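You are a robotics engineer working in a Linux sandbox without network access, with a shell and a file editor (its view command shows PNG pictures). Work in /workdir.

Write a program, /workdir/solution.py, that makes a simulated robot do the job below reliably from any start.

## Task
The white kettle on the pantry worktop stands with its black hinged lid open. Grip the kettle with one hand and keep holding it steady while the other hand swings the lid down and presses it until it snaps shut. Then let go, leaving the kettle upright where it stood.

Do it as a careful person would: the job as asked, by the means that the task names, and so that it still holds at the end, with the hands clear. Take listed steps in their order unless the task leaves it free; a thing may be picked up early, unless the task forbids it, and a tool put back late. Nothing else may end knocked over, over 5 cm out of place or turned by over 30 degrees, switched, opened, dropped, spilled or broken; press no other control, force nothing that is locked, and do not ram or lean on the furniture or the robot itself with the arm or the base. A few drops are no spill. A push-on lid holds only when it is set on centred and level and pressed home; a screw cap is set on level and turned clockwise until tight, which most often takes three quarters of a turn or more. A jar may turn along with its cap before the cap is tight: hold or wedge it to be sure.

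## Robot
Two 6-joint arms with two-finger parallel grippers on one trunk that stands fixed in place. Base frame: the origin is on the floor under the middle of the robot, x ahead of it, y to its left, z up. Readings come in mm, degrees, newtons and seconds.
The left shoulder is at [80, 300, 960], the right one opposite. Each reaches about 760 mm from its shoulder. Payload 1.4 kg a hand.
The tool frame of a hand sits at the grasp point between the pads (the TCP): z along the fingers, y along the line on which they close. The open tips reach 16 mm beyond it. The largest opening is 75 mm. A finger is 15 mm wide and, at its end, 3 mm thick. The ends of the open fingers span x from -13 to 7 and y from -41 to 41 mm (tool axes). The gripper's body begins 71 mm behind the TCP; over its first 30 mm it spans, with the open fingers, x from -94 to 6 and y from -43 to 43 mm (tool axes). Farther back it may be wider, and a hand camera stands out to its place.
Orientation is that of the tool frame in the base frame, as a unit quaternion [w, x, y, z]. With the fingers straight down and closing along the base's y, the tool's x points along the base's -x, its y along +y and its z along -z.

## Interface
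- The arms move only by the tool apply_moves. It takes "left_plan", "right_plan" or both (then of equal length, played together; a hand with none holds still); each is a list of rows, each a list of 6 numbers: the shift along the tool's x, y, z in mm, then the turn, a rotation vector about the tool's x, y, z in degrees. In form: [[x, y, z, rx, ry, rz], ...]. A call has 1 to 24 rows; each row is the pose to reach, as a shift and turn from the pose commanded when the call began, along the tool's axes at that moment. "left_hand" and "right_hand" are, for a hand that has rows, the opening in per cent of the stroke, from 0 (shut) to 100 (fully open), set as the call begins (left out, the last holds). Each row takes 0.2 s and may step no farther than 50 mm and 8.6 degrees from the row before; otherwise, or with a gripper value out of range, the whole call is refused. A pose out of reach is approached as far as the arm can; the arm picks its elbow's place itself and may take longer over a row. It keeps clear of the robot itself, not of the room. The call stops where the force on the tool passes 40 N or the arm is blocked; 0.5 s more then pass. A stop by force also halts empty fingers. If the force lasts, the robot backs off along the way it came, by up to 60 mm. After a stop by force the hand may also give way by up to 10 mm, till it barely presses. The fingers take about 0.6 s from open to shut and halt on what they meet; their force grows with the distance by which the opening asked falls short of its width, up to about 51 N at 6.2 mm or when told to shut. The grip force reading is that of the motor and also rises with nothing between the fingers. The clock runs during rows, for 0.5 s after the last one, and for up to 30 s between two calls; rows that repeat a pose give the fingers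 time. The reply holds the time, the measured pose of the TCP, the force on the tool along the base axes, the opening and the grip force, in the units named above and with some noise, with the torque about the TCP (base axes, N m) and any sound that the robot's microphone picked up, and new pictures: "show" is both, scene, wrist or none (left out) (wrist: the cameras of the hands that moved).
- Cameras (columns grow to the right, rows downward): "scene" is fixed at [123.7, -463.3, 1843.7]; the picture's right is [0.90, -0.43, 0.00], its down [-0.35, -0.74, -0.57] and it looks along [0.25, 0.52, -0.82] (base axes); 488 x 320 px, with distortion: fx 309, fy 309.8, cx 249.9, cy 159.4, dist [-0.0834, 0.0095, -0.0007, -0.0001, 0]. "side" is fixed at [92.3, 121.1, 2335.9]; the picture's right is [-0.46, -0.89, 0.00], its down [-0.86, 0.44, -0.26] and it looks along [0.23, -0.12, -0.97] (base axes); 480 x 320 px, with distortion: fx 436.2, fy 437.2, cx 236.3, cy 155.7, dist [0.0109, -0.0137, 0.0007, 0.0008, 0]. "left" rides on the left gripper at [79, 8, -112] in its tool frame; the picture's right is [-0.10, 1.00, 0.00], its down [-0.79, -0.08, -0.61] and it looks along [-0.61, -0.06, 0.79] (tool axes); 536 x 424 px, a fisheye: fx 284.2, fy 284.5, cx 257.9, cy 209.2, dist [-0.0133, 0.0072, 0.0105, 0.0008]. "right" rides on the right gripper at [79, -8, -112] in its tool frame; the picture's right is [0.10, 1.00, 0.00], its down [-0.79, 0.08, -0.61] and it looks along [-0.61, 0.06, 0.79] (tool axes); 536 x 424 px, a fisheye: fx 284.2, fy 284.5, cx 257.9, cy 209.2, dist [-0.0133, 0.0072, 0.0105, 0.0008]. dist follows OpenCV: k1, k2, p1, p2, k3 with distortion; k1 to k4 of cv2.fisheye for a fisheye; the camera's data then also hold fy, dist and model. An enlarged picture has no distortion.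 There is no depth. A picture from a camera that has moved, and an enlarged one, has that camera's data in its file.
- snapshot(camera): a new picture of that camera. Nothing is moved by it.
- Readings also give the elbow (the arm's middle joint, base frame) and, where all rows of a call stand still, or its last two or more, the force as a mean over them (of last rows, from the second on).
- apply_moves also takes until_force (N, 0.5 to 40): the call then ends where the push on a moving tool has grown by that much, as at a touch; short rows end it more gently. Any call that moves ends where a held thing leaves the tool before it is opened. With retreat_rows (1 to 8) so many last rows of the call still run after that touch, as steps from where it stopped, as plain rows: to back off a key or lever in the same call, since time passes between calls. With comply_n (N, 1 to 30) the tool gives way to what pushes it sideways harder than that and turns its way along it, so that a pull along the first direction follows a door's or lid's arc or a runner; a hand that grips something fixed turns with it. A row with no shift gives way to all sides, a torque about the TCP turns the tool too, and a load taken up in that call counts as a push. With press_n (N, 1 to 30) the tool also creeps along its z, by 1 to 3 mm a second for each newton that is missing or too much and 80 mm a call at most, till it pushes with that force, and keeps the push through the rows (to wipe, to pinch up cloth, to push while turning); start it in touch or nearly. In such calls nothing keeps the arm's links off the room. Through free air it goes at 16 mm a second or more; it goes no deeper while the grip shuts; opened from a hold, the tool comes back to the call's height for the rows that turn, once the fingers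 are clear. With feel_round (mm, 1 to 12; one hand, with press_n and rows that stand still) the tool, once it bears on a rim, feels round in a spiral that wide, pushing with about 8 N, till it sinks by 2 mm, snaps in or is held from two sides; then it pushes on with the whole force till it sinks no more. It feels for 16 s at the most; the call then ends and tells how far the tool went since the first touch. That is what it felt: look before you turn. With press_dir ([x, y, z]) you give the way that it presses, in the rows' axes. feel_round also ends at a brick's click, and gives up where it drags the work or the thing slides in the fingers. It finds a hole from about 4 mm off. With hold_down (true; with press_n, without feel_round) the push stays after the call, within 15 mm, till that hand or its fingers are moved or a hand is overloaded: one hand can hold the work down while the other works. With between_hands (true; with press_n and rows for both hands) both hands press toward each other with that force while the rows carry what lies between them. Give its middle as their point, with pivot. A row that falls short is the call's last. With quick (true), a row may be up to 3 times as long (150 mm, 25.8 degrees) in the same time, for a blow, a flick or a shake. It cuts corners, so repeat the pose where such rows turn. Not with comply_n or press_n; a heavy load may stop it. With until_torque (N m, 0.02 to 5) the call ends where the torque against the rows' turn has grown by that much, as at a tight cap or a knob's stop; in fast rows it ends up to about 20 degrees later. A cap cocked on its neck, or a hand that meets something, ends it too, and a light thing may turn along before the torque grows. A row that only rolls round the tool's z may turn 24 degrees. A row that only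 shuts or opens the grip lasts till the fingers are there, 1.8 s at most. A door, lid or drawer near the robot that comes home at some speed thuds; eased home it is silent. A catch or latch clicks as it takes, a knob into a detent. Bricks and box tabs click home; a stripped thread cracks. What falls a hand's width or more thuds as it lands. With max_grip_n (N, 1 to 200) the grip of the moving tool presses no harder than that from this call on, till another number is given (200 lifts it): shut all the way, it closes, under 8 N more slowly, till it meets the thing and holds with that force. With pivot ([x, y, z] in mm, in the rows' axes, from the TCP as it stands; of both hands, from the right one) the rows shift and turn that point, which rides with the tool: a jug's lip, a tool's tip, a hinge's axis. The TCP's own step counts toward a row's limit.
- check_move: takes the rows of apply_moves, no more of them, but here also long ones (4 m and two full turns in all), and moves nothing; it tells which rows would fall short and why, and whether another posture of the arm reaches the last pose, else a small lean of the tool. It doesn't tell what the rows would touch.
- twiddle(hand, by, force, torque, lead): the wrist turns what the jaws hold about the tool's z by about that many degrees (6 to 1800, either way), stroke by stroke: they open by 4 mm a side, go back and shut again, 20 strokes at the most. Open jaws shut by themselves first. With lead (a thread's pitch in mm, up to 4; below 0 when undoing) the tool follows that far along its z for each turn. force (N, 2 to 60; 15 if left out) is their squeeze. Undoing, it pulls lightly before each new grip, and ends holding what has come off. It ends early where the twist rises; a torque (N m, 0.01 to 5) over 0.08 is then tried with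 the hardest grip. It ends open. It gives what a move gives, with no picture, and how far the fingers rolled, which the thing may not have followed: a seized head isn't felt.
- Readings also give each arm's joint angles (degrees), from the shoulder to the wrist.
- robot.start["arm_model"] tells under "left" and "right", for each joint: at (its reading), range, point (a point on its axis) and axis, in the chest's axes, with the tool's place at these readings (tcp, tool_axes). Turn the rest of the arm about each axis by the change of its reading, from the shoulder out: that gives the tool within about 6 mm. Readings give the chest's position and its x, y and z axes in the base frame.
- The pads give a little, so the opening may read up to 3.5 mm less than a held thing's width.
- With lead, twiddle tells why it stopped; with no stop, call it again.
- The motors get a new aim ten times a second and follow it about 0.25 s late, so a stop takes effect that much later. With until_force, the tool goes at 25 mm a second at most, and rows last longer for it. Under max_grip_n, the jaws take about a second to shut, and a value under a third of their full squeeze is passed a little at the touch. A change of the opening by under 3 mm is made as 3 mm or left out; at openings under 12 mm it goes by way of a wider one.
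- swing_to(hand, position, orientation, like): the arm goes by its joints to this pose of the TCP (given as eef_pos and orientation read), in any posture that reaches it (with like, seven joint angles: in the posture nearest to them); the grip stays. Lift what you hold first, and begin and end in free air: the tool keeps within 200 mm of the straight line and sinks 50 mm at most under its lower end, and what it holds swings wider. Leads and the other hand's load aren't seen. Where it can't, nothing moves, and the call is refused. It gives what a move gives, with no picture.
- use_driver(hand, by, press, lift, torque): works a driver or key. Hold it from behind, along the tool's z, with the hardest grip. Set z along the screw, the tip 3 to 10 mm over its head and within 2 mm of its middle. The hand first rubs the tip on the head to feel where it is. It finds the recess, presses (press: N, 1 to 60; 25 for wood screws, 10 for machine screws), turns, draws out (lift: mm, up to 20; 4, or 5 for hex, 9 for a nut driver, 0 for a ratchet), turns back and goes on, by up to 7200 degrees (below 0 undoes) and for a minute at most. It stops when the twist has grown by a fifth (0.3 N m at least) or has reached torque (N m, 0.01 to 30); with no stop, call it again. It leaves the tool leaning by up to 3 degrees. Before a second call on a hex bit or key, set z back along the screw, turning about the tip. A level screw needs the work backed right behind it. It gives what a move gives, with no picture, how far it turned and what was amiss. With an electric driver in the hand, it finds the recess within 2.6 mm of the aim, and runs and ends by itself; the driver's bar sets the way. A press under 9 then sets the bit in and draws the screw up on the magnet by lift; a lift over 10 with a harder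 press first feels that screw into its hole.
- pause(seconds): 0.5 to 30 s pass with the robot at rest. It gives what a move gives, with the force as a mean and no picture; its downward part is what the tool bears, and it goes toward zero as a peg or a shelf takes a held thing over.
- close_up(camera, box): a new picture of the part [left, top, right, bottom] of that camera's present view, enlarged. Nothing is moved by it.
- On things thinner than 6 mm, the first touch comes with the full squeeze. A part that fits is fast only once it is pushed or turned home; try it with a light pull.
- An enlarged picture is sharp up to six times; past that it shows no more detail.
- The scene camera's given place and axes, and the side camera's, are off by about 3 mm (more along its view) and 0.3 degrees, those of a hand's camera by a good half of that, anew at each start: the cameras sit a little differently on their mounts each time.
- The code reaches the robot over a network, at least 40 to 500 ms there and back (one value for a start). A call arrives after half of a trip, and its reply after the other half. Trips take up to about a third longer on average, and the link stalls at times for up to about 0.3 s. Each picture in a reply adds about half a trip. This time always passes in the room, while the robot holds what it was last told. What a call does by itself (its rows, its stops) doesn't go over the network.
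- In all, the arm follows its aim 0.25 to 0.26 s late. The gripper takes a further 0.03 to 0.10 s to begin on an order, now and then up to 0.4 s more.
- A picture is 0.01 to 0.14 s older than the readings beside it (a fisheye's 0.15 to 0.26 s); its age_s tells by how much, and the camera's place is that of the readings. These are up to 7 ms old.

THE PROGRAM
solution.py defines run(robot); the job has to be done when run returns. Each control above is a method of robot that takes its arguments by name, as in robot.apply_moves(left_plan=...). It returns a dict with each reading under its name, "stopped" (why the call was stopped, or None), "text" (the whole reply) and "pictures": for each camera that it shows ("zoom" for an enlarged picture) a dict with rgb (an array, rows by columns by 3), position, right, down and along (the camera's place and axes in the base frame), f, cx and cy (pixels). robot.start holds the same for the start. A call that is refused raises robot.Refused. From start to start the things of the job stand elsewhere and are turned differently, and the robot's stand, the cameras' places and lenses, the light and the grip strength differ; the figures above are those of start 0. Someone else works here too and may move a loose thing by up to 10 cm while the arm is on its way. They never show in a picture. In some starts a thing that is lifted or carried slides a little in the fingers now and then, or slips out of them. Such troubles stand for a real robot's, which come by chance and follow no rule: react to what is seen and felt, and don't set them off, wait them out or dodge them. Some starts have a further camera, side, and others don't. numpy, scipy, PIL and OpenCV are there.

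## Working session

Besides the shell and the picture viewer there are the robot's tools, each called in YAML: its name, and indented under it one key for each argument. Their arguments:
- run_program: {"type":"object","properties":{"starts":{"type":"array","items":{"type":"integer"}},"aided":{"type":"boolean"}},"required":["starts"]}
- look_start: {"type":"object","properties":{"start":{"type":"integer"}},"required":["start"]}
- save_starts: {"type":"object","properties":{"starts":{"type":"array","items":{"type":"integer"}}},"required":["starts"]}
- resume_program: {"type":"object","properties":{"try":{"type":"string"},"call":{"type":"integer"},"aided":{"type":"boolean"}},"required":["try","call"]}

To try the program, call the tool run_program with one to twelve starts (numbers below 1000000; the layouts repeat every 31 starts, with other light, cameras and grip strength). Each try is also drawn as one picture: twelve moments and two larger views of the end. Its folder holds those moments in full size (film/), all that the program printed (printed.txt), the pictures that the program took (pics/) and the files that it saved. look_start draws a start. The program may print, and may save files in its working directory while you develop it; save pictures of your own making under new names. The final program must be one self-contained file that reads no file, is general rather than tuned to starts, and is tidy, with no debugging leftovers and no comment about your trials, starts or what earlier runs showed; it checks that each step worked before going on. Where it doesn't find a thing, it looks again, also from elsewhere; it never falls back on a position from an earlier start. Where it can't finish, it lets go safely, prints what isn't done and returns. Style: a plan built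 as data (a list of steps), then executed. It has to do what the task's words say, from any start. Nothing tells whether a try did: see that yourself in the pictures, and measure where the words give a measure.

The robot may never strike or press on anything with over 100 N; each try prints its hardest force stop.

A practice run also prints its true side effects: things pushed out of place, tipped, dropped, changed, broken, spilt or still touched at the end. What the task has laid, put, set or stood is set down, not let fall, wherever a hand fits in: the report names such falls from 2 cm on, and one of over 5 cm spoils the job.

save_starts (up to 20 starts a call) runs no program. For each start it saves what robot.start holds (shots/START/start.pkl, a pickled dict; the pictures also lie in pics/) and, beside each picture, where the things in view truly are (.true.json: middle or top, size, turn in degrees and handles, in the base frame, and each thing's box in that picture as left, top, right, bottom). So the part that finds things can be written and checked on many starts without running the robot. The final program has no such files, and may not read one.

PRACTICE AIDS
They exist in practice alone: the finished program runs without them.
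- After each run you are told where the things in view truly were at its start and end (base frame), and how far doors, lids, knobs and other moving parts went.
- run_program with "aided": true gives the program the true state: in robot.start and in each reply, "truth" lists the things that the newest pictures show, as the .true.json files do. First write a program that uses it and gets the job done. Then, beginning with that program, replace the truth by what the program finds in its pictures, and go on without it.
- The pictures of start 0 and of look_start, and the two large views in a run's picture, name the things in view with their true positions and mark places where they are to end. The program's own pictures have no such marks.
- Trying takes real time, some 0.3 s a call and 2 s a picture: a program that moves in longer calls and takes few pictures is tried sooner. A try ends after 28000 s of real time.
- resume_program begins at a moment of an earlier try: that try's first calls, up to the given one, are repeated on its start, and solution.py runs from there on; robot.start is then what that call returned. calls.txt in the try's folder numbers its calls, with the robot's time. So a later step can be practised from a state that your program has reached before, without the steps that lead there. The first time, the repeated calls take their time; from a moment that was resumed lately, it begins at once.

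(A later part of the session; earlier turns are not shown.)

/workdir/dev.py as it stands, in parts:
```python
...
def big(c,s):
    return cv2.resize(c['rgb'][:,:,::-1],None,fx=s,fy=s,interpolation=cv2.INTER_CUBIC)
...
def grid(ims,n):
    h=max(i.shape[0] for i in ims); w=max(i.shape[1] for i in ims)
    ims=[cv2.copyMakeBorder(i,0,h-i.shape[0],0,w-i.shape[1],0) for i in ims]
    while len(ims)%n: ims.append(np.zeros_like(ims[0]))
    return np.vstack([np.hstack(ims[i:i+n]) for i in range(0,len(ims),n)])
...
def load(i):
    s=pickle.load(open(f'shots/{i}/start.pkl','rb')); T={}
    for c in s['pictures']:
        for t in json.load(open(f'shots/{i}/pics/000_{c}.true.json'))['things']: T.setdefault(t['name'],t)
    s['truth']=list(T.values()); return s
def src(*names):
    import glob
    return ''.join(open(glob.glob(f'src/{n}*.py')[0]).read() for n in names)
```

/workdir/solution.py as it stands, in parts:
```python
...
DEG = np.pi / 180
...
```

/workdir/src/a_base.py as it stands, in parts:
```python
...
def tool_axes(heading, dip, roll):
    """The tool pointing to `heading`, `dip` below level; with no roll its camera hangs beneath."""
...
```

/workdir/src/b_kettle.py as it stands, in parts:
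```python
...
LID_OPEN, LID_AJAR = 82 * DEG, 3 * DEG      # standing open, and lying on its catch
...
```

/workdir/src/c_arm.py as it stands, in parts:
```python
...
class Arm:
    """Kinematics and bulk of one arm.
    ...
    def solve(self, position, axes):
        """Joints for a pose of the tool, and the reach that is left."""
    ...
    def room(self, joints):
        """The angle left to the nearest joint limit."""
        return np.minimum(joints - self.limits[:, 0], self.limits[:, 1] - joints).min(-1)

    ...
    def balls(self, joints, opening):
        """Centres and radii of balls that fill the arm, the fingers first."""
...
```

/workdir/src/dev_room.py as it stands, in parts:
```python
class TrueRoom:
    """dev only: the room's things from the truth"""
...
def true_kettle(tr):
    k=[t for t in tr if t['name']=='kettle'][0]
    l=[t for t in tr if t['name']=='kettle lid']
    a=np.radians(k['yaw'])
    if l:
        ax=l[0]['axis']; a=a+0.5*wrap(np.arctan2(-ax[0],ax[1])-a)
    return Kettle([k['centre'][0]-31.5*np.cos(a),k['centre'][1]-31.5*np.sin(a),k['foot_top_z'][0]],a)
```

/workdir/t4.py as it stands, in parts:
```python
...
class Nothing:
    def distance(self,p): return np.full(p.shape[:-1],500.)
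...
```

```bash
cd /workdir && cat src/f_plan.py src/g_motion.py
```

```text
# ---------------------------------------------------------------- choosing the grip and the stroke

GRIP_OPENING = 62.0
APPROACH = np.array([0.0, 30.0, 60.0, 90.0])                 # distances back from the grip
STROKE_ANGLES = np.radians([99, 82, 62, 42, 21, 3])          # of the lid, as the fingertip sweeps it
BEHIND_LID = STROKE_ANGLES[0]
PRESS_MOMENT = 2100.0       # N mm about the hinge that the plan must allow for
HOPELESS = 60.0


def lack(value, wanted, scale):
    """A cost that grows as a margin falls short of what is wanted."""
    return (np.maximum(wanted - value, 0) / scale) ** 2


def strain(arm, joints, reach):
    return (lack(reach, 35, 10) + lack(arm.room(joints), 16 * DEG, 4 * DEG)
            + lack(-np.abs(joints[..., 4]), -55 * DEG, 20 * DEG))


def gap_between(balls, other):
    """The least gap between two sets of balls; the batches broadcast."""
    (a, ra), (b, rb) = balls, other
    squares = dot(a, a)[..., :, None] + dot(b, b)[..., None, :] - 2 * a @ np.swapaxes(b, -1, -2)
    return (np.sqrt(np.maximum(squares, 0)) - ra[:, None] - rb).min((-1, -2))


def grip_pose(kettle, grip):
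    """A grip is a height on the handle, a heading off the line to the body's axis, and a dip."""
    height, swing, dip = np.moveaxis(grip, -1, 0)
    bar = HANDLE[38:10:-1]
    centre = vec(np.interp(height, bar[:, 2], bar[:, 0]), 0, height)
    axes = tool_axes(kettle.yaw + np.pi + swing, dip, 0)
    return kettle.world(centre) + 4 * axes[..., 2] + 5 * axes[..., 0], axes


def stroke_pose(kettle, stroke, angle):
    """A stroke is a spot on the lid (out, across), and the tool's heading, dip and roll at its
    start and at its end. This is the tool's pose with the fingertip on that spot."""
    share = np.clip(1 - angle / LID_OPEN, 0, 1)[..., None]
    attitude = (1 - share) * stroke[..., 2:5] + share * stroke[..., 5:8]
    axes = tool_axes(*np.moveaxis(attitude, -1, 0))
    out, across = stroke[..., 0], stroke[..., 1]
    tip = kettle.on_lid(vec(out, across, lid_top(out, across) + FINGERTIP_RADIUS), angle)
    return tip - rotate(axes, FINGERTIP), axes


def grip_cost(arm, kettle, clutter, grip):
    """Cost of each grip, and the balls of the arm that holds it."""
    position, axes = grip_pose(kettle, grip[:, None])
    position = position - APPROACH[:, None] * axes[..., 2]
    joints, reach = arm.solve(position, np.broadcast_to(axes, position.shape + (3,)))
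    centres, radii = arm.balls(joints, GRIP_OPENING)
    doubt = np.clip(0.08 * norm(centres - position[:, :, None]) - 3, 0, 20)

    def least(distance):
        return (distance - radii - doubt).min((1, 2))

    cost = (strain(arm, joints, reach).max(1)
            + lack(least(kettle.body_distance(centres)), 16, 4)
            + lack(least(kettle.handle_distance(centres)), 14, 4)
            + lack(least(kettle.switch_distance(centres)), 30, 7)
            + lack(least(kettle.lid_distance(centres, LID_OPEN)), 25, 6)
            + lack(least(centres[..., 2] - kettle.position[2]), 35, 8)
            + lack(least(clutter.distance(centres)), 30, 12)
            + (grip[:, 1] / (70 * DEG)) ** 2
            + lack(20 - np.abs(grip[:, 0] - 122), 0, 5))
    return cost, (centres[:, 0], radii)


def stroke_cost(arm, kettle, clutter, stroke):
    """Cost of each stroke, and the balls of the arm along it and, last, as commanded to press."""
    position, axes = stroke_pose(kettle, stroke[:, None], STROKE_ANGLES)
    joints, reach = arm.solve(position, axes)
    preload = arm.preload(joints[:, -1]) * PRESS_MOMENT / np.maximum(stroke[:, :1], 40)
    pressing = joints[:, -1] + preload
    swept, radii = arm.balls(np.concatenate([joints, pressing[:, None]], 1), 0)
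    centres = swept[:, :-1]
    angles = np.minimum(STROKE_ANGLES, LID_OPEN)[:, None]
    from_tip = norm(centres - (position + rotate(axes, FINGERTIP))[:, :, None])
    wanted = np.minimum(0.25 * from_tip - 6, 26)
    scale = 2 + 0.15 * np.maximum(wanted, 0)
    flat = np.minimum(kettle.lid_distance(centres, angles), kettle.body_distance(centres)) - radii
    raised = np.minimum(kettle.knob_distance(centres, angles), kettle.handle_distance(centres)) - radii
    out, across = stroke[:, 0], stroke[:, 1]
    inside = np.minimum(LID_RADIUS - np.hypot(out - LID_MIDDLE, across), LID_END - out)
    cost = (strain(arm, joints, reach).max(1)
            + lack(arm.room(pressing), 8 * DEG, 3 * DEG) + dot(preload, preload) / (30 * DEG) ** 2
            + lack(flat, wanted, scale).max((1, 2))
            + lack(raised, np.maximum(wanted, 13), scale + 2).max((1, 2))
            + lack(inside, 20, 3)
            + lack((clutter.distance(centres) - radii).min((1, 2)), 45, 12)
            + dot(*[stroke[:, 2:5] - stroke[:, 5:8]] * 2) / (55 * DEG) ** 2)
    return cost, (swept, radii)


def crowding(swept, held):
    """The cost of the two arms coming near each other."""
    gaps = gap_between(swept, held)
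    return lack(gaps[..., :-1].min(-1), 50, 10) + lack(gaps[..., -1], 35, 10)


def cheapest(cost, candidates, count):
    """The `count` cheapest candidates."""
    costs = np.concatenate([cost(candidates[i:i + 400])[0] for i in range(0, len(candidates), 400)])
    return candidates[np.argsort(costs)[:count]]


def improve(cost, best, spread, rounds=22, tries=70):
    """Random local search; gives the best point and its cost."""
    random = np.random.default_rng(0)
    for shrink in np.geomspace(1, 0.15, rounds):
        steps = random.normal(size=(tries, len(best))) * (random.random((tries, len(best))) < 0.5)
        trial = np.vstack([best, best + shrink * spread * steps])
        costs = cost(trial)
        best = trial[np.argmin(costs)]
    return best, costs.min()


def stroke_seeds(arm, kettle, clutter, count):
    """Promising strokes that keep the tool's attitude."""
    towards = np.arctan2(*(kettle.position - arm.root)[1::-1])
    attitudes = combinations(towards + np.radians(np.arange(-90, 91, 10)), np.radians([0, 12, 24, 36, 48]),
                             np.radians(np.arange(-120, 121, 30)))
    strokes = np.vstack([np.hstack([np.tile(spot, (len(attitudes), 1)), attitudes, attitudes])
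                         for spot in ((80, -33), (80, 33))])
    joints, reach = arm.solve(*stroke_pose(kettle, strokes[:, None], STROKE_ANGLES))
    strokes = strokes[np.argsort(strain(arm, joints, reach).max(1))[:900]]
    return cheapest(lambda s: stroke_cost(arm, kettle, clutter, s), strokes, count)


GRIP_SPREAD = np.array([8, 8 * DEG, 8 * DEG])
STROKE_SPREAD = np.array([5, 6] + [12 * DEG, 10 * DEG, 22 * DEG] * 2)


def choose_plan(holder, closer, kettle, clutter):
    """The best grip for one arm together with a stroke for the other: (cost, grip, stroke)."""
    grips = combinations([105, 122, 140], np.radians(np.arange(-120, 121, 8)), np.radians(np.arange(-10, 61, 10)))
    grips = cheapest(lambda g: grip_cost(holder, kettle, clutter, g), grips, 40)
    grip_costs, (held, held_radii) = grip_cost(holder, kettle, clutter, grips)
    if grip_costs.min() > 4 * HOPELESS:
        return np.inf, None, None
    strokes = stroke_seeds(closer, kettle, clutter, 60)
    stroke_costs, swept = stroke_cost(closer, kettle, clutter, strokes)
    totals = np.array([cost + stroke_costs + crowding(swept, (balls, held_radii))
                       for cost, balls in zip(grip_costs, held)])

    def total(both):
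        grip_part, (centres, radii) = grip_cost(holder, kettle, clutter, both[:, :3])
        stroke_part, balls = stroke_cost(closer, kettle, clutter, both[:, 3:])
        return grip_part + stroke_part + crowding(balls, (centres[:, None], radii))

    results = []
    for side in (strokes[:, 1] < 0, strokes[:, 1] > 0):
        if side.any():
            i, j = np.unravel_index(np.argmin(np.where(side, totals, np.inf)), totals.shape)
            results.append(improve(total, np.concatenate([grips[i], strokes[j]]),
                                   np.concatenate([GRIP_SPREAD, STROKE_SPREAD]), rounds=34))
    both, cost = min(results, key=lambda result: result[1])
    return cost, both[:3], both[3:]

# ---------------------------------------------------------------- moving

def joint_path(vias, samples):
    """Joints along straight legs through the via points (batches of them)."""
    t = np.linspace(0, 1, samples + 1)[1:, None]
    legs = [a[..., None, :] + t * (b - a)[..., None, :] for a, b in zip(vias, vias[1:])]
    return np.concatenate(np.broadcast_arrays(*legs), -2)


def find_route(arm, start, goal, opening, clearance):
    """Joints along a short way from start to goal that keeps clear; also its least clearance."""
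    ends = np.array([clearance(arm.balls(joints, opening)) for joints in (start, goal)])
    tips = arm.pose(np.array([start, goal]))[0]

    def survey(vias):
        path = joint_path([start, vias[:, :6], vias[:, 6:], goal], 7)
        centres, radii = arm.balls(path, opening)
        gaps = clearance((centres, radii))
        tip = arm.pose(path)[0]
        wanted = np.minimum((ends[:, None, None] + 0.3 * norm(tip - tips[:, None, None])).min(0) - 2, 60)
        travel = norm(np.diff(tip, axis=1)).sum(1) / 300 + norm(np.diff(path, axis=1)).sum(1) / 2
        cost = (travel + lack(gaps, wanted, 8).max(1) + lack(arm.room(path[:, 3:-3]), 6 * DEG, 2 * DEG).max(1)
                + lack(path[..., 2], 22 * DEG, 5 * DEG).max(1))
        return cost, path, gaps

    direct = np.concatenate([start + (goal - start) / 3, start + 2 * (goal - start) / 3])
    spread = np.tile(np.radians([15, 18, 22, 25, 22, 25]), 2)
    vias, _ = improve(lambda v: survey(v)[0], direct, spread, rounds=10, tries=40)
    _, path, gaps = survey(vias[None])
    return path[0], gaps.min()


class Hand:
    """One arm as it is commanded and read.

    `sag` is how far the reading rests from the command, and `bias` how far the tool truly is
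    from the reading. Poses given to the methods are true ones.
    """

    def __init__(self, station, side):
        self.station, self.side = station, side
        self.arm = Arm(side, station.reply)
        self.command = self.reading
        self.sag, self.bias = np.zeros(6), np.zeros(6)

    @property
    def reading(self):
        w, x, y, z = self.station.reply[self.side + "_orientation"]
        return np.array(self.station.reply[self.side + "_eef_pos"], float), Rotation.from_quat([x, y, z, w]).as_matrix()

    @property
    def pose(self):
        return displaced(self.reading, self.bias)

    @property
    def opening(self):
        return self.station.reply[self.side + "_opening"]

    @property
    def force(self):
        return np.array(self.station.reply[self.side + "_ft_force"], float)

    @property
    def joints(self):
        return self.arm.solve(*self.pose)[0]

    def balls(self):
        return self.arm.balls(self.joints, self.opening)

    def command_for(self, pose):
        return displaced(displaced(pose, -self.bias), -self.sag)

    def send(self, commands, opening=None, **options):
        """Plays the commanded poses; gives the reason if they were cut short."""
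        for first in range(0, len(commands), 24):
            origin, axes = self.command
            rows = [[*((p - origin) @ axes), *np.degrees(rotvec_of(axes.T @ r))] for p, r in commands[first:first + 24]]
            options[self.side + "_plan"] = np.round(rows, 3).tolist()
            if opening is not None:
                options[self.side + "_hand"] = 100 * opening / STROKE
            reply = self.station.call("apply_moves", **options)
            stopped = reply["stopped"] or next((f"{key}: {reply[key]}" for key in reply if "out of reach" in key), None)
            if stopped:
                self.command, self.sag = self.reading, np.zeros(6)
                return stopped
            self.command = commands[first:first + 24][-1]
        return None

    def follow(self, poses, step=20.0, angle=5 * DEG, **options):
        commands = [self.command]
        for pose in poses:
            commands += between(commands[-1], self.command_for(pose), step, angle)
        return self.send(commands[1:], **options)

    def move(self, poses, **options):
        """Goes through the poses in free air."""
        stopped = self.follow(poses, **options)
        if stopped:
            raise Trouble(f"the {self.side} arm was stopped: {stopped}")
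        self.sag = offset_between(self.command, self.reading)

    def settle(self, pose, tolerance=2.0, tries=4):
        """Corrects the command until the tool rests at the pose."""
        for _ in range(tries):
            error = offset_between(self.pose, pose)
            if norm(error[:3]) < tolerance and norm(error[3:]) < tolerance * 0.75 * DEG:
                break
            self.move([pose], step=8.0)

    def set_fingers(self, opening, **options):
        self.send([self.command] * 4, opening, **options)
```

```bash
cd /workdir && sed -n 60,120p src/d_shape.py; echo ------; cat src/dev_room.py src/dev_vis.py dev.py; echo -----; cat src/dev_exp4.py src/dev_exp3.py; echo ----; cat t4.py t15.py
```

```text
               ("rim", on_wall(around, 192.5, 2.3), -UP, radial),
               ("lip", on_wall(around, 193.0, 1.8), radial, UP)]
    facing, sideways = turn(UP * GAUGE_BEARING).T[:2]
    half = GAUGE_HALF_WIDTH * sideways
    heights, across = np.linspace(GAUGE_HEIGHTS[0] + 4, GAUGE_HEIGHTS[1] - 4, 18), np.array([[-0.7], [0], [0.7]])
    for sign, height in zip((-1, 1), GAUGE_HEIGHTS):
        borders += [("gauge", on_wall(GAUGE_BEARING, heights) + sign * half, sign * sideways, facing),
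                    ("gauge", on_wall(GAUGE_BEARING, height) + across * half, sign * UP, facing)]
    return borders


SURFACES, BORDERS = kettle_surfaces(), kettle_borders()


def silhouette(points, normals, eye):
    """Where a surface turns away from the eye: points and normals."""
    facing = dot(normals, eye - points)
    both = np.concatenate([points, normals], -1)
    found = []
    for a, b, fa, fb in ((both, np.roll(both, 1, 1), facing, np.roll(facing, 1, 1)),
                         (both[1:], both[:-1], facing[1:], facing[:-1])):
        cross = fa * fb < 0
        found.append(a[cross] + (fa[cross] / (fa[cross] - fb[cross]))[:, None] * (b[cross] - a[cross]))
    found = np.vstack(found)
    return found[:, :3], unit(found[:, 3:])


def hidden(points, eye, lid_angle):
    """Which points of the kettle's frame its own body, handle or lid hide from the eye."""
    rays = points[:, None] + np.geomspace(6, 220, 20)[:, None] * unit(eye - points)[:, None]
    hit = np.minimum(AT_ORIGIN.body_distance(rays), AT_ORIGIN.handle_distance(rays)) < -3
    start, end = AT_ORIGIN.in_lid(points, lid_angle), AT_ORIGIN.in_lid(eye, lid_angle)
    share = start[:, 2] / (start[:, 2] - end[2])
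    through = start + share[:, None] * (end - start)
    behind_lid = (share > 0) & (np.hypot(through[:, 0] - LID_MIDDLE, through[:, 1]) < LID_RADIUS - 3)
    return hit.any(1) | (behind_lid & (through[:, 0] < LID_END - 3))


def outline(eye, lid_angle):
    """The edges that face `eye`, in the kettle's frame: points, tangents, the ways to the light
    side, and the index of each one's part."""
    rows = []
    for part, (points, normals) in SURFACES.items():
        if part in ("lid", "knob"):
            points, normals = AT_ORIGIN.on_lid(points, lid_angle), normals @ lid_axes(lid_angle).T
        points, normals = silhouette(points, normals, eye)
        rows.append((points, unit(np.cross(normals, eye - points)), -normals if part == "body" else normals, part))
    for part, points, lighter, facing in BORDERS:
        if part != "lip" or lid_angle > 30 * DEG:
            seen = dot(facing, unit(eye - points)) > (0.3 if part == "lip" else 0.15)
            rows.append((points[seen], unit(np.gradient(points, axis=0))[seen],
                         np.broadcast_to(lighter, points.shape)[seen], part))
    parts = np.concatenate([np.full(len(row[0]), PARTS.index(row[3])) for row in rows])
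    return (*(np.vstack([row[i] for row in rows]) for i in range(3)), parts)
------

class TrueRoom:
    """dev only: the room's things from the truth"""
    def __init__(self, truth):
        b=[t for t in truth if t['name']=='bread roll'][0]['centre']
        self.o=np.array([b[0]-498,b[1]-240,0.])
        self.boxes=dict(cof=((690,-440,0),(950,-260,1245)),press=((630,210,0),(960,560,1015)),wall=((1000,-2000,0),(1500,2000,3000)),mugh=((505,-325,925),(525,-290,995)),mw=((600,680,0),(1000,1200,1200)))
        self.cyl=dict(mug=(498,-260,40,1005),roll=(498,240,42,962),base=(798,-32,85,935),plate=(498,480,100,930))
    def parts(self,p):
        p=p-self.o; out={}
        for n,(lo,hi) in self.boxes.items():
            d=np.maximum(np.array(lo)-p,p-np.array(hi)); out[n]=norm(np.maximum(d,0))+np.minimum(d.max(-1),0)
        for n,(x,y,r,z) in self.cyl.items():
            out[n]=cylinder_distance(np.hypot(p[...,0]-x,p[...,1]-y)-r,np.abs(p[...,2]-(z+910)/2)-(z-910)/2)
        return out
    def distance(self,p): return np.min(list(self.parts(p).values()),0)

def true_kettle(tr):
    k=[t for t in tr if t['name']=='kettle'][0]
    l=[t for t in tr if t['name']=='kettle lid']
    a=np.radians(k['yaw'])
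    if l:
        ax=l[0]['axis']; a=a+0.5*wrap(np.arctan2(-ax[0],ax[1])-a)
    return Kettle([k['centre'][0]-31.5*np.cos(a),k['centre'][1]-31.5*np.sin(a),k['foot_top_z'][0]],a)

def rd(r,s):
    w,x,y,z=r[s+'_orientation']; return np.array(r[s+'_eef_pos']),Rotation.from_quat([x,y,z,w]).as_matrix()
def masked(pic,reply,arms,k,own=None,bias={}):
    v=View(pic,rd(reply,own) if own else None)
    for s,a in arms.items():
        pose=rd(reply,s)
        if s!=own and s in bias: pose=chained(pose,as_pose(bias[s]))
        C,r=a.balls(a.solve(*pose)[0],reply[s+'_opening'])
        for n,g in enumerate(CONVEX_GROUPS):
            if s==own and n>3: continue
            if s==own or k is None or norm(C[g]-v.position).min()<norm(k.position+100*UP-v.position)+60: v.cover(C[g],r[g]+(2 if s==own else 8))
    return v
def picture(v,k,bias,ang,s=1.2,text=''):
    im=dev.gam(dev.big(v.picture,s),.65)
    m=cv2.resize(v.usable,im.shape[1::-1],interpolation=cv2.INTER_NEAREST)==0; im[m]=im[m]*[1,.75,.75]
    if k is not None:
      e=Edges(v,v.camera_at(k,np.zeros(4),bias),ang); f,c=e.match(3); sup=np.sqrt(c)*np.exp(-.5*(f/1.5)**2)
      for u,q,ok in zip((e.pixels+.5)*s-.5,sup,v.shows(e.pixels)):
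        if ok: cv2.circle(im,(int(round(u[0])),int(round(u[1]))),1,(0,int(255*min(1,1.5*q)),int(255*min(1,2*(1-q)))),-1)
    cv2.putText(im,text,(5,20),0,.6,(255,0,255),2); return im
def partsup(f): return ' '.join(f'{n[:3]}{f.support[f.parts==i].mean():.2f}/{(f.parts==i).sum()}' for i,n in enumerate(PARTS) if (f.parts==i).any())
import dev
import numpy as np, cv2, pickle, json
def proj(c,P):
    d=np.asarray(P,float)-c['position']; X=d@c['right']; Y=d@c['down']; Z=d@c['along']
    m=c.get('model'); fy=c.get('fy',c['f'])
    if m=='fisheye':
        r=np.hypot(X,Y)+1e-9; t=np.arctan2(r,Z); k=c['dist']; t2=t*t
        s=t*(1+t2*(k[0]+t2*(k[1]+t2*(k[2]+t2*k[3]))))/r; x,y=X*s,Y*s
    else:
        x,y=X/Z,Y/Z
        if m=='radial':
            k=c['dist']; r2=x*x+y*y; s=1+r2*(k[0]+r2*(k[1]+r2*k[4]))
            x,y=x*s+2*k[2]*x*y+k[3]*(r2+2*x*x), y*s+k[2]*(r2+2*y*y)+2*k[3]*x*y
    return np.stack([c['cx']+c['f']*x,c['cy']+fy*y],-1)
def kpose(tr):
    k=[t for t in tr if t['name']=='kettle'][0]
    l=[t for t in tr if t['name']=='kettle lid']
    a=np.radians(k['yaw'])
    if l:
        ax=l[0]['axis']; a2=np.arctan2(-ax[0],ax[1]); a=a+0.5*((a2-a+np.pi)%(2*np.pi)-np.pi)
    return np.array([k['centre'][0]-31.5*np.cos(a),k['centre'][1]-31.5*np.sin(a),k['foot_top_z'][0]]),a
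def Rz(a): return np.array([[np.cos(a),-np.sin(a),0],[np.sin(a),np.cos(a),0],[0,0,1]])
def big(c,s):
    return cv2.resize(c['rgb'][:,:,::-1],None,fx=s,fy=s,interpolation=cv2.INTER_CUBIC)
def draw(im,c,P,s,col=(0,0,255),closed=False):
    u=(proj(c,P)+0.5)*s-0.5
    cv2.polylines(im,[np.round(u*16).astype(np.int32)],closed,col,1,cv2.LINE_AA,4)
def dots(im,c,P,s,col=(0,0,255),r=1):
    for u in (proj(c,P)+0.5)*s-0.5:
        if np.all(np.abs(u)<1e4): cv2.circle(im,(int(round(u[0])),int(round(u[1]))),r,col,-1)
def grid(ims,n):
    h=max(i.shape[0] for i in ims); w=max(i.shape[1] for i in ims)
    ims=[cv2.copyMakeBorder(i,0,h-i.shape[0],0,w-i.shape[1],0) for i in ims]
    while len(ims)%n: ims.append(np.zeros_like(ims[0]))
    return np.vstack([np.hstack(ims[i:i+n]) for i in range(0,len(ims),n)])
def gam(im,g=0.55): return (255*(im/255.)**g).astype(np.uint8)
def load(i):
    s=pickle.load(open(f'shots/{i}/start.pkl','rb')); T={}
    for c in s['pictures']:
        for t in json.load(open(f'shots/{i}/pics/000_{c}.true.json'))['things']: T.setdefault(t['name'],t)
    s['truth']=list(T.values()); return s
def src(*names):
    import glob
    return ''.join(open(glob.glob(f'src/{n}*.py')[0]).read() for n in names)
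-----
import pickle
class Station:
    def __init__(self, robot):
        self.robot, self.reply = robot, dict(robot.start); self.log=[]; self.tag=''
    def call(self, name, **kw):
        r=getattr(self.robot,name)(**kw); self.reply={**self.reply,**r}
        self.log.append(dict(name=name,kw=kw,r=r,tag=self.tag)); return r

def run(robot):
    S=Station(robot); H={s:Hand(S,s) for s in SIDES}
    try: job(S,H)
    except Exception as e:
        import traceback; traceback.print_exc()
    pickle.dump(dict(start=robot.start,log=S.log),open('log.pkl','wb'))

def job(S,H):
    pics=dict(S.reply['pictures'])
    for h in H.values():
        p,R=h.reading
        if p[2]<990: h.move([(np.array([p[0],p[1],985]),R)],step=40)
    def go(h,pose):
        q=h.arm.solve(*pose)[0]; print(h.side,(q/DEG).round())
        h.move(list(zip(*h.arm.pose(joint_path([h.joints,q],8)))),step=40)
    L,R=H['left'],H['right']
    go(L,(np.array([330,290,1090.]),tool_axes(-45*DEG,35*DEG,0)))
    for pose in ((np.array([440,-300,1130.]),tool_axes(10*DEG,5*DEG,0)),(np.array([420,-200,1130.]),tool_axes(60*DEG,5*DEG,0)),(np.array([440,-300,1130.]),tool_axes(10*DEG,5*DEG,90*DEG))):
        go(R,pose); S.call('pause',seconds=0.5); S.call('snapshot',camera='right'); S.call('snapshot',camera='left')
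        for c in ('scene','side'):
            p,A=R.reading; m=View(pics[c]).project(p+A@[-10,0,-130]); w=pics[c]['f']*290/norm(p-pics[c]['position']); H_,W_=pics[c]['rgb'].shape[:2]
            S.call('close_up',camera=c,box=[int(max(m[0]-w,0)),int(max(m[1]-w/1.5,0)),int(min(m[0]+w,W_)),int(min(m[1]+w/1.5,H_))])
import pickle
class Station:
    def __init__(self, robot):
        self.robot, self.reply = robot, dict(robot.start); self.log=[]; self.tag=''
    def call(self, name, **kw):
        r=getattr(self.robot,name)(**kw); self.reply={**self.reply,**r}
        self.log.append(dict(name=name,kw=kw,r=r,tag=self.tag)); return r

def run(robot):
    S=Station(robot); H={s:Hand(S,s) for s in SIDES}
    try: job(S,H)
    except Exception as e:
        import traceback; traceback.print_exc()
    pickle.dump(dict(start=robot.start,log=S.log),open('log.pkl','wb'))

def job(S,H):
    tr=S.reply['truth']; k=true_kettle(tr); room=TrueRoom(tr); pics=dict(S.reply['pictures'])
    READY={}
    for h in H.values():
        p,R=h.reading
        if p[2]<990: h.move([(np.array([p[0],p[1],1000]),R)],step=40)
        sg=1 if h.side=='left' else -1
        READY[h.side]=(np.array([310,sg*300,1180.]),tool_axes(-sg*35*DEG,42*DEG,0))
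        h.move(list(zip(*h.arm.pose(joint_path([h.joints,h.arm.solve(*READY[h.side])[0]],8)))),step=40)
    S.tag='ready'
    for c in pics:
        S.call('snapshot',camera=c)
        if c in SIDES: continue
        u=View(pics[c]).project(k.world(combinations([-85,145],[-115,85],[0,310])))
        lo,hi=u.min(0),u.max(0); m=(lo+hi)/2; w=max(hi[0]-lo[0],1.5*(hi[1]-lo[1]))/2
        H_,W_=pics[c]['rgb'].shape[:2]
        S.call('close_up',camera=c,box=[int(max(m[0]-w,0)),int(max(m[1]-w/1.5,0)),int(min(m[0]+w,W_)),int(min(m[1]+w/1.5,H_))])
    def travel(h,other,pose,opening,lid=LID_OPEN):
        ob=other.balls()
        def clear(balls):
            c,r=balls
            return np.minimum((np.minimum(k.distance(c,lid),room.distance(c))-r).min(-1),gap_between(balls,ob))
        path,gap=find_route(h.arm,h.joints,h.arm.solve(*pose)[0],opening,clear)
        P,R=h.arm.pose(path)
        if gap<40: print('skip',gap); return
        h.move(list(zip(P,R)),step=40,angle=7*DEG,opening=opening)
    rng=np.random.default_rng(1)
    for a,b in (SIDES,SIDES[::-1]):
        h=H[a]; done=[]
        n=6000
        R=tool_axes(rng.uniform(-2.2,2.2,n),rng.uniform(0.3,1.5,n),rng.uniform(-2,2,n))
        look=R@np.array([-0.61,0,0.79]); d=rng.uniform(290,380,n)
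        cam=k.world(np.array([20,0,140.]))-d[:,None]*look
        P=cam-R@np.array([79,0,-112.])
        j,re=h.arm.solve(P,R); C,r=h.arm.balls(j,75)
        ok=(strain(h.arm,j,re)<0.5)&((np.minimum(k.distance(C,LID_OPEN),room.distance(C))-r).min(1)>60)&(gap_between((C,r),H[b].balls())>70)
        idx=np.where(ok)[0]
        for t in range(3):
            ref=[look[i] for i in done] or [np.array([1,0,-.3])]
            i=idx[np.argmin(np.max([look[idx]@x for x in ref],0))]; done.append(i)
            travel(h,H[b],(P[i],R[i]),75); S.tag='orbit'; S.call('pause',seconds=0.5); S.call('snapshot',camera=a)
        travel(h,H[b],READY[a],75)
----
from dev import *
import time,sys
exec(src('a_','b_','c_','f_','dev_room'))
class Nothing:
    def distance(self,p): return np.full(p.shape[:-1],500.)
def report(holder,closer,k,room,g,st):
    p,R=grip_pose(k,g); j,re=holder.solve(p-APPROACH[:,None]*R[:,2],np.broadcast_to(R,(4,3,3))); C,r=holder.balls(j,GRIP_OPENING)
    p2,R2=stroke_pose(k,st[None],STROKE_ANGLES); j2,re2=closer.solve(p2,R2); c,(C2,r2)=stroke_cost(closer,k,room,st[None]); C2=C2[0]
    cl=min(((d-r).min(),n) for n,d in room.parts(C).items()); gaps=gap_between((C2,r2),(C[0],r)); pre=closer.preload(j2[-1])*PRESS_MOMENT/st[0]
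    return (f"h{g[0]:.0f} sw{g[1]/DEG:.0f} dip{g[2]/DEG:.0f} re{re.min():.0f} rm{holder.room(j).min()/DEG:.0f} body{(k.body_distance(C)-r).min():.0f} hd{(k.handle_distance(C)-r).min():.0f} sw{(k.switch_distance(C)-r).min():.0f} {cl[1]}{cl[0]:.0f} low{(C[...,2]-r).min()-910:.0f} c{grip_cost(holder,k,room,g[None])[0][0]:.0f}"
      f" | {st[:2].round().astype(int)} {(st[2:]/DEG).round().astype(int)} re{re2.min():.0f} rm{closer.room(j2).min()/DEG:.0f}/{closer.room(j2[-1]+pre)/DEG:.0f} c{c[0]:.0f} gap{gaps[:-1].min():.0f}/{gaps[-1]:.0f}").replace('  ',' ').replace('  ',' ')
if __name__=='__main__':
  for i in map(int,sys.argv[2:]):
    s=load(i); k=true_kettle(s['truth']); room=TrueRoom(s['truth']); A={x:Arm(x,s) for x in SIDES}
    t=time.time(); res=[]
    for h,c in (SIDES,SIDES[::-1]):
        res.append((*choose_plan(A[h],A[c],k,room if sys.argv[1]=='t' else Nothing()),h,c))
    res.sort(key=lambda r:r[0]); cost,g,st,h,c=res[0]
    print(i,f'y{k.yaw/DEG:.0f} {h[0]} {cost:.0f}/{res[1][0]:.0f}',report(A[h],A[c],k,room,g,st),flush=True)
from dev import *
import time
exec(src('a_','b_','c_','d_','e_','f_','g_','dev_room','dev_vis'))
np.set_printoptions(linewidth=200,suppress=True)
def err(a,k): return np.round([*(a.position-k.position),wrap(a.yaw-k.yaw)/DEG],0)
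for run in ('011_start0','011_start5','011_start20'):
    D=pickle.load(open(f'runs/{run}/log.pkl','rb')); L=D['log']; k=true_kettle(D['start']['truth']); arms={s:Arm(s,D['start']) for s in SIDES}
    reply=dict(D['start']); V=[]
    for i,e in enumerate(L[:10]):
        reply.update(e['r'])
        for n,c in (e['r'].get('pictures') or {}).items():
            if n in SIDES or n=='zoom':
                v=masked(c,reply,arms,None,n if n in SIDES else None); V.append(v); t=time.time()
                print(run,n,[np.round(p-k.position) for p in likely_places(v,LID_OPEN,2)],[err(a,k) for a in sightings(v,LID_OPEN)],round(time.time()-t,1))
    t=time.time(); ang,fits=find_kettle(V,(LID_OPEN,LID_AJAR)); print(ang/DEG,err(fits[0].kettle,k),[(round(f.quality,2),f.count) for f in fits],round(time.time()-t,1))
```

```bash
cd /workdir && cat src/dev_exp1.py; ls runs; ls runs/011_start0; cat shots/12/pics/000_scene.true.json | head -c 3000; ls shots/12 shots/12/pics; python3 -c "
import pickle
s=pickle.load(open('shots/12/start.pkl','rb'))
print(s.keys()); print(s['pictures'].keys()); print({k:(v if k!='rgb' else v.shape) for k,v in s['pictures']['left'].items()})"
```

```text
import pickle
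class Station:
    def __init__(self, robot):
        self.robot, self.reply = robot, dict(robot.start); self.log=[]; self.tag=''
    def call(self, name, **kw):
        r=getattr(self.robot,name)(**kw); self.reply={**self.reply,**r}
        self.log.append(dict(name=name,kw=kw,r=r,tag=self.tag)); return r

def run(robot):
    S=Station(robot); H={s:Hand(S,s) for s in SIDES}
    try: job(S,H)
    except Exception as e:
        import traceback; traceback.print_exc()
    pickle.dump(dict(start=robot.start,log=S.log),open('log.pkl','wb'))

def job(S,H):
    tr=S.reply['truth']; k=true_kettle(tr); room=TrueRoom(tr)
    def note(tag,h,look=True):
        S.tag=tag
        if look: S.call('snapshot',camera=h.side)
        l=[t for t in S.reply.get('truth',[]) if t['name']=='kettle lid']
        extra=[x for x in S.reply['text'].split('\n') if not x.startswith(('left_','right_','chest','t:'))]
        print(tag,'sag',h.sag[:3].round(1),(h.sag[3:]/DEG).round(1),'off',offset_between(h.command,h.reading)[:3].round(1),'F',h.force,'op',h.opening,'lid',l[0]['now'] if l else None,extra if not look else '')
    for h in H.values():
        p,R=h.reading
        h.move([(np.array([p[0],p[1],max(p[2],1030)]),R)],step=40)
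        sg=1 if h.side=='left' else -1
        ready=(np.array([310,sg*300,1180.]),tool_axes(-sg*35*DEG,45*DEG,0))
        h.move([ready],step=40); note('ready',h)
    res=[(*choose_plan(H[a].arm,H[b].arm,k,room),a,b) for a,b in (SIDES,SIDES[::-1])]
    cost,g,st,a,b=min(res,key=lambda r:r[0]); A,B=H[a],H[b]
    def travel(h,other,pose,opening,lid=LID_OPEN):
        ob=other.balls()
        def clear(balls):
            c,r=balls
            return np.minimum((np.minimum(k.distance(c,lid),room.distance(c))-r).min(-1),gap_between(balls,ob))
        path,gap=find_route(h.arm,h.joints,h.arm.solve(*pose)[0],opening,clear)
        P,R=h.arm.pose(path); print('route gap',round(gap))
        h.move(list(zip(P,R)),step=40,angle=7*DEG,opening=opening)
    G=grip_pose(k,g)
    travel(A,B,backed(G,100),GRIP_OPENING); note('pre',A)
    A.settle(backed(G,100)); note('pre2',A)
    for d in (50,0):
        A.move([backed(G,d)]); A.settle(backed(G,d)); note(f'app{d}',A)
    A.set_fingers(0,max_grip_n=30); note('shut',A,False); note('shut',A)
    P0=stroke_pose(k,st,np.array(BEHIND_LID))
    travel(B,A,backed(P0,70),0); B.settle(backed(P0,70)); note('lidpre',B)
    B.move([P0]); B.settle(P0); note('behind',B)
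    for ang in (82,70,55,40,25,12,6,3,0,-3,-6,-9):
        stop=B.follow([stroke_pose(k,st,np.array(ang*DEG))],step=8,show='scene' if ang<13 else 'wrist'); S.log[-1]['tag']=f'a{ang}'
        note(f'a{ang}',B,False)
        if stop: print(stop); break
    up=stroke_pose(k,st,np.array(35*DEG)); B.move([up]); note('up',B); S.call('snapshot',camera='scene'); note('up',B,False)
    B.move([backed(up,100)]); note('back',B)
    A.set_fingers(GRIP_OPENING); A.move([backed(G,100)]); note('end',A)
003_start22
003_start4
004_start10
004_start13
004_start18
004_start4
005_start10
006_start10
007_start10
008_start10
009_start10
011_start0
011_start12
011_start20
011_start5
012_start4
calls.txt
film
film.png
log.pkl
pics
printed.txt
solution.py
{"time_s": 0.0, "things": [{"name": "kettle", "centre": [471.0, 20.0, 1008.0], "size": [219.0, 156.0, 196.0], "yaw": -94.0, "tilt": 0, "foot_top_z": [910.0, 1106.0], "handles": [[465.0, -74.0, 1023.0]], "box": [194, 139, 252, 207]}, {"name": "kettle lid", "centre": [470.0, -2.0, 1166.0], "handles": [[468.0, -23.0, 1186.0]], "moves": "turns", "axis": [1.0, -0.06, 0.0], "pivot": [469.0, -10.0, 1109.0], "now": 81.9, "shut_open": [0.0, 82.0], "box": [217, 109, 242, 144]}, {"name": "mug", "centre": [498.0, -260.0, 957.0], "size": [116.0, 78.0, 95.0], "yaw": -72.0, "tilt": 0, "foot_top_z": [910.0, 1005.0], "handles": [[515.0, -311.0, 965.0]], "box": [264, 134, 285, 164]}, {"name": "teaspoon", "centre": [478.0, -430.0, 917.0], "size": [140.0, 29.0, 14.0], "yaw": 10.0, "tilt": 0, "foot_top_z": [910.0, 924.0], "handles": [[459.0, -433.0, 917.0]], "box": [291, 136, 308, 143]}, {"name": "bread roll", "centre": [498.0, 240.0, 933.0], "corners": [[479.0, 281.0, 927.0], [459.0, 222.0, 922.0], [519.0, 199.0, 926.0], [539.0, 259.0, 928.0]], "top_z": 964.0}, {"name":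 "side plate", "centre": [498.0, 480.0, 920.0], "size": [200.0, 197.0, 20.0], "yaw": 0.0, "tilt": 0, "foot_top_z": [910.0, 930.0], "box": [56, 227, 132, 290]}, {"name": "kettle switch", "centre": [373.0, 2.0, 932.0], "handles": [[369.0, 0.0, 936.0]], "moves": "turns", "axis": [0.44, -0.9, 0.0], "pivot": [408.0, 19.0, 932.0], "now": -0.0, "shut_open": [0.0, 14.0], "box": [240, 194, 255, 202]}, {"name": "sandwich press switch", "centre": [647.0, 240.0, 938.0], "handles": [[645.0, 240.0, 931.0]], "moves": "turns", "axis": [0.0, -1.0, 0.0], "pivot": [649.0, 240.0, 938.0], "now": -7.0, "shut_open": [-7.0, 7.0]}, {"name": "coffee machine switch", "centre": [693.0, -398.0, 928.0], "handles": [[691.0, -399.0, 920.0]], "moves": "turns", "axis": [0.55, -0.83, 0.0], "pivot": [694.0, -397.0, 928.0], "now": -7.0, "shut_open": [-7.0, 7.0]}, {"name": "pantry unit cupboard door", "centre": [427.0, -178.0, 515.0], "handles": [[380.0, -388.0, 756.0]], "moves": "turns", "axis": [0.0, 0.0, -1.0], "pivot": [418.0, 78.0, 514.0], "now": 0.0, "shut_open": [0.0, 94.0], "box": [239, 166, 317, 290]}, {"name": "snack cupboard second door", "centre": [407.0, 380.0, 480.0], "handles": [[364.0, 586.0, 745.0]], "moves": "turns", "axis": [0.0, 0.0, 1.0], "pivot": [398.0, 133.0, 0.0], "now": 0.0, "shut_open": [0.0, 92.0], "box": [61, 253, 221, 335]}]}shots/12:
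pics
start.pkl

shots/12/pics:
000_left.json
000_left.png
000_left.true.json
000_right.json
000_right.png
000_right.true.json
000_scene.json
000_scene.png
000_scene.true.json
000_side.json
000_side.png
000_side.true.json
dict_keys(['stopped', 'text', 't', 'left_eef_pos', 'left_orientation', 'left_ft_force', 'left_ft_torque', 'left_opening', 'left_finger_force', 'left_joint angles', 'left_elbow', 'right_eef_pos', 'right_orientation', 'right_ft_force', 'right_ft_torque', 'right_opening', 'right_finger_force', 'right_joint angles', 'right_elbow', 'chest position', 'chest axes', 'pictures', 'arm_model'])
dict_keys(['scene', 'right', 'left', 'side'])
{'position': array([207.1, 306. , 996.4]), 'right': array([ 0.1208,  0.9916, -0.048 ]), 'down': array([ 0.8635, -0.0811,  0.4979]), 'along': array([ 0.4897, -0.1016, -0.8659]), 'f': 284.2, 'cx': 257.9, 'cy': 209.2, 'fy': 284.5, 'dist': array([-0.0133,  0.0072,  0.0105,  0.0008]), 'model': 'fisheye', 'age_s': 0.251, 'rgb': (424, 536, 3)}
```

```bash
cd /workdir && export OMP_NUM_THREADS=1 OPENBLAS_NUM_THREADS=1 && cat > t16.py <<'EOF'
from dev import *
exec(src('a_','b_','c_','d_','e_','f_','dev_room'))
np.set_printoptions(linewidth=200,suppress=True)
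S=[load(i) for i in range(31)]
arm=Arm('left',S[0]); print(arm.lengths, arm.offset, arm.limits.T/DEG)
for i in (0,5,12,20,3,7): print(i,S[i]['left_eef_pos'],S[i]['right_eef_pos'],(Arm('left',S[i]).solve(np.array(S[i]['left_eef_pos']),tool_axes(0,90*DEG,0))[0]/DEG).round())
for x,y,z,h,d in ((310,300,1180,-35,42),(330,290,1090,-45,35),(300,320,1110,-40,40),(320,320,1170,-40,30),(320,330,1160,-42,33),(300,330,1170,-45,28),(330,340,1180,-45,30),(300,300,1150,-40,30)):
    p,R=np.array([x,y,z],float),tool_axes(h*DEG,d*DEG,0)
    q,re=arm.solve(p,R); C,r=arm.balls(q,75)
    gaps=[]
    for s in S:
        k=true_kettle(s['truth']); room=TrueRoom(s['truth'])
        for m in (1,-1):
            gaps.append([(k.distance(C*[1,m,1],LID_OPEN)-r).min(),(room.distance(C*[1,m,1])-r).min()])
    print((x,y,z,h,d),(q/DEG).round(),round(arm.room(q)/DEG),np.min(gaps,0).round(),'cam',(p+R@[79,0,-112]).round())
print([ (int(TrueRoom(s['truth']).o[0]),int(TrueRoom(s['truth']).o[1])) for s in S])
print([ tuple(true_kettle(s['truth']).position[:2].round().astype(int).tolist()) for s in S])
print([ tuple(int(v) for v in s['left_eef_pos']) for s in S])
EOF
python3 t16.py
```

```text
(np.float64(20.000249998437525), np.float64(264.03511130150844), np.float64(252.3495591436608), np.float64(73.93024773023815)) [ 44.0327191   -0.01228833 166.33129657] [[-173.00162585  -27.97262468  -11.73099327  -74.24242307  -88.00165671 -117.99588702]
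 [ 147.99837415  178.02737532  161.26900673  101.75757693   87.99834329  118.00411298]]
0 [306.2, 302.7, 884.2] [304.5, -299.8, 884.1] [  1.  82. 104.  67.  -0.   1.]
5 [306.3, 299.7, 885.3] [306.1, -298.9, 884.3] [ -0.  82. 104.  68.   0.  -0.]
12 [270.6, 292.4, 874.8] [305.6, -300.0, 884.6] [ -2.  88. 114.  64.   0.  -2.]
20 [305.0, 301.1, 884.4] [305.5, -299.9, 884.2] [  0.  82. 105.  67.  -0.   0.]
3 [302.7, 301.5, 889.3] [308.1, -300.4, 884.6] [  0.  83. 105.  68.  -0.   0.]
7 [306.3, 301.6, 885.4] [307.9, -302.3, 884.5] [  0.  82. 104.  68.  -0.   0.]
(310, 300, 1180, -35, 42) [ 17. 105.  62.  98. -36.  41.] 4 [167. 176.] cam [ 199.  378. 1196.]
(330, 290, 1090, -45, 35) [ 20. 111.  93.  77. -48.  51.] 25 [119.  84.] cam [ 233.  387. 1090.]
(300, 320, 1110, -40, 40) [ 27. 111.  85.  91. -45.  57.] 11 [161. 122.] cam [ 195.  408. 1121.]
(320, 320, 1170, -40, 30) [ 31. 106.  72.  94. -55.  55.] 8 [174. 165.] cam [ 215.  408. 1158.]
(320, 330, 1160, -42, 33) [ 32. 102.  69. 100. -54.  62.] 2 [177. 156.] cam [ 218.  422. 1155.]
(300, 330, 1170, -45, 28) [ 38. 102.  68. 112. -61.  76.] -10 [194. 173.] cam [ 204.  426. 1153.]
(330, 340, 1180, -45, 30) [ 35.  95.  59. 109. -58.  70.] -7 [192. 173.] cam [ 233.  437. 1168.]
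(300, 300, 1150, -40, 30) [ 28. 114.  83.  89. -54.  51.] 13 [161. 153.] cam [ 195.  388. 1138.]
[(0, 50), (0, 0), (-50, 50), (0, 0), (100, 0), (50, 50), (0, 0), (0, 0), (-50, -50), (-50, -50), (50, -50), (0, 0), (0, 0), (0, 0), (50, 50), (0, 0), (0, -50), (-50, 0), (100, 0), (0, -50), (0, 0), (50, 0), (0, 0), (50, 50), (0, 50), (50, 50), (0, 50), (0, -50), (100, 0), (-50, 50), (0, 0)]
[(450, 19), (570, 27), (540, 23), (505, 19), (602, 16), (564, 79), (551, 32), (453, -46), (432, -41), (452, -41), (583, -30), (526, 10), (473, 51), (532, -67), (562, 15), (504, -24), (547, -40), (453, 24), (601, 15), (591, -102), (552, -38), (528, -40), (508, -51), (558, 75), (550, 17), (585, 85), (559, 14), (531, -36), (557, -33), (479, 62), (513, -14)]
[(306, 302, 884), (305, 302, 884), (302, 298, 1032), (302, 301, 889), (397, 300, 885), (306, 299, 885), (307, 302, 884), (306, 301, 885), (306, 301, 1033), (306, 299, 1033), (308, 298, 885), (306, 301, 884), (270, 292, 874), (306, 299, 885), (305, 300, 885), (306, 302, 884), (306, 300, 884), (306, 300, 1033), (398, 303, 885), (305, 298, 891), (305, 301, 884), (306, 299, 885), (307, 301, 885), (306, 300, 884), (306, 301, 884), (307, 299, 885), (305, 299, 884), (306, 300, 884), (399, 303, 884), (292, 377, 1033), (306, 299, 885)]
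```

```bash
cd /workdir && export OMP_NUM_THREADS=1 OPENBLAS_NUM_THREADS=1 && cat > t16.py <<'EOF'
from dev import *
exec(src('a_','b_','c_','d_','e_','f_','dev_room'))
np.set_printoptions(linewidth=200,suppress=True)
S=[load(i) for i in range(31)]
arm=Arm('left',S[0])
for x,y,z,h,d in ((310,270,1170,-30,35),(300,280,1170,-32,33),(290,280,1160,-32,35),(280,270,1170,-30,35),(300,260,1180,-28,36),(280,250,1180,-25,38),(260,260,1170,-28,36),(260,240,1160,-25,40),(250,260,1140,-28,42)):
    p,R=np.array([x,y,z],float),tool_axes(h*DEG,d*DEG,0)
    q,re=arm.solve(p,R); C,r=arm.balls(q,75)
    gaps=[]
    for s in S:
        k=true_kettle(s['truth']); room=TrueRoom(s['truth'])
        for m in (1,-1):
            gaps.append([(k.distance(C*[1,m,1],LID_OPEN)-r).min(),(room.distance(C*[1,m,1])-r).min()])
    print((x,y,z,h,d),(q/DEG).round(),round(arm.room(q)/DEG),np.min(gaps,0).round(),'cam',(p+R@[79,0,-112]).round())
EOF
python3 t16.py; python3 - <<'EOF'
import pickle,cv2,numpy as np,sys
sys.path.insert(0,'/workdir')
import dev
ims=[]
for run in ('011_start0','011_start20'):
    D=pickle.load(open(f'/workdir/runs/{run}/log.pkl','rb'))
    for e in D['log'][:10]:
        for n,c in (e['r'].get('pictures') or {}).items():
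            if n in('left','right','scene'): ims.append(dev.big(c,1))
cv2.imwrite('/workdir/pics/a.png',dev.grid(ims[:6],3))
EOF
```

```text
(310, 270, 1170, -30, 35) [  9. 117.  79.  80. -31.  25.] 22 [142. 168.] cam [ 191.  339. 1170.]
(300, 280, 1170, -32, 33) [ 16. 118.  80.  82. -39.  31.] 19 [155. 172.] cam [ 184.  353. 1165.]
(290, 280, 1160, -32, 35) [ 16. 119.  82.  84. -38.  33.] 18 [156. 168.] cam [ 174.  353. 1160.]
(280, 270, 1170, -30, 35) [ 12. 121.  80.  84. -33.  27.] 17 [162. 182.] cam [ 161.  339. 1170.]
(300, 260, 1180, -28, 36) [  4. 117.  76.  82. -26.  20.] 20 [149. 182.] cam [ 179.  324. 1182.]
(280, 250, 1180, -25, 38) [ -3. 120.  76.  84. -17.  14.] 17 [156. 193.] cam [ 156.  308. 1187.]
(260, 260, 1170, -28, 36) [  6. 125.  81.  85. -27.  22.] 16 [171. 195.] cam [ 139.  324. 1172.]
(260, 240, 1160, -25, 40) [ -9. 124.  82.  84. -12.  10.] 18 [155. 188.] cam [ 136.  298. 1171.]
(250, 260, 1140, -28, 42) [  2. 126.  86.  87. -22.  21.] 15 [164. 179.] cam [ 130.  324. 1156.]
```

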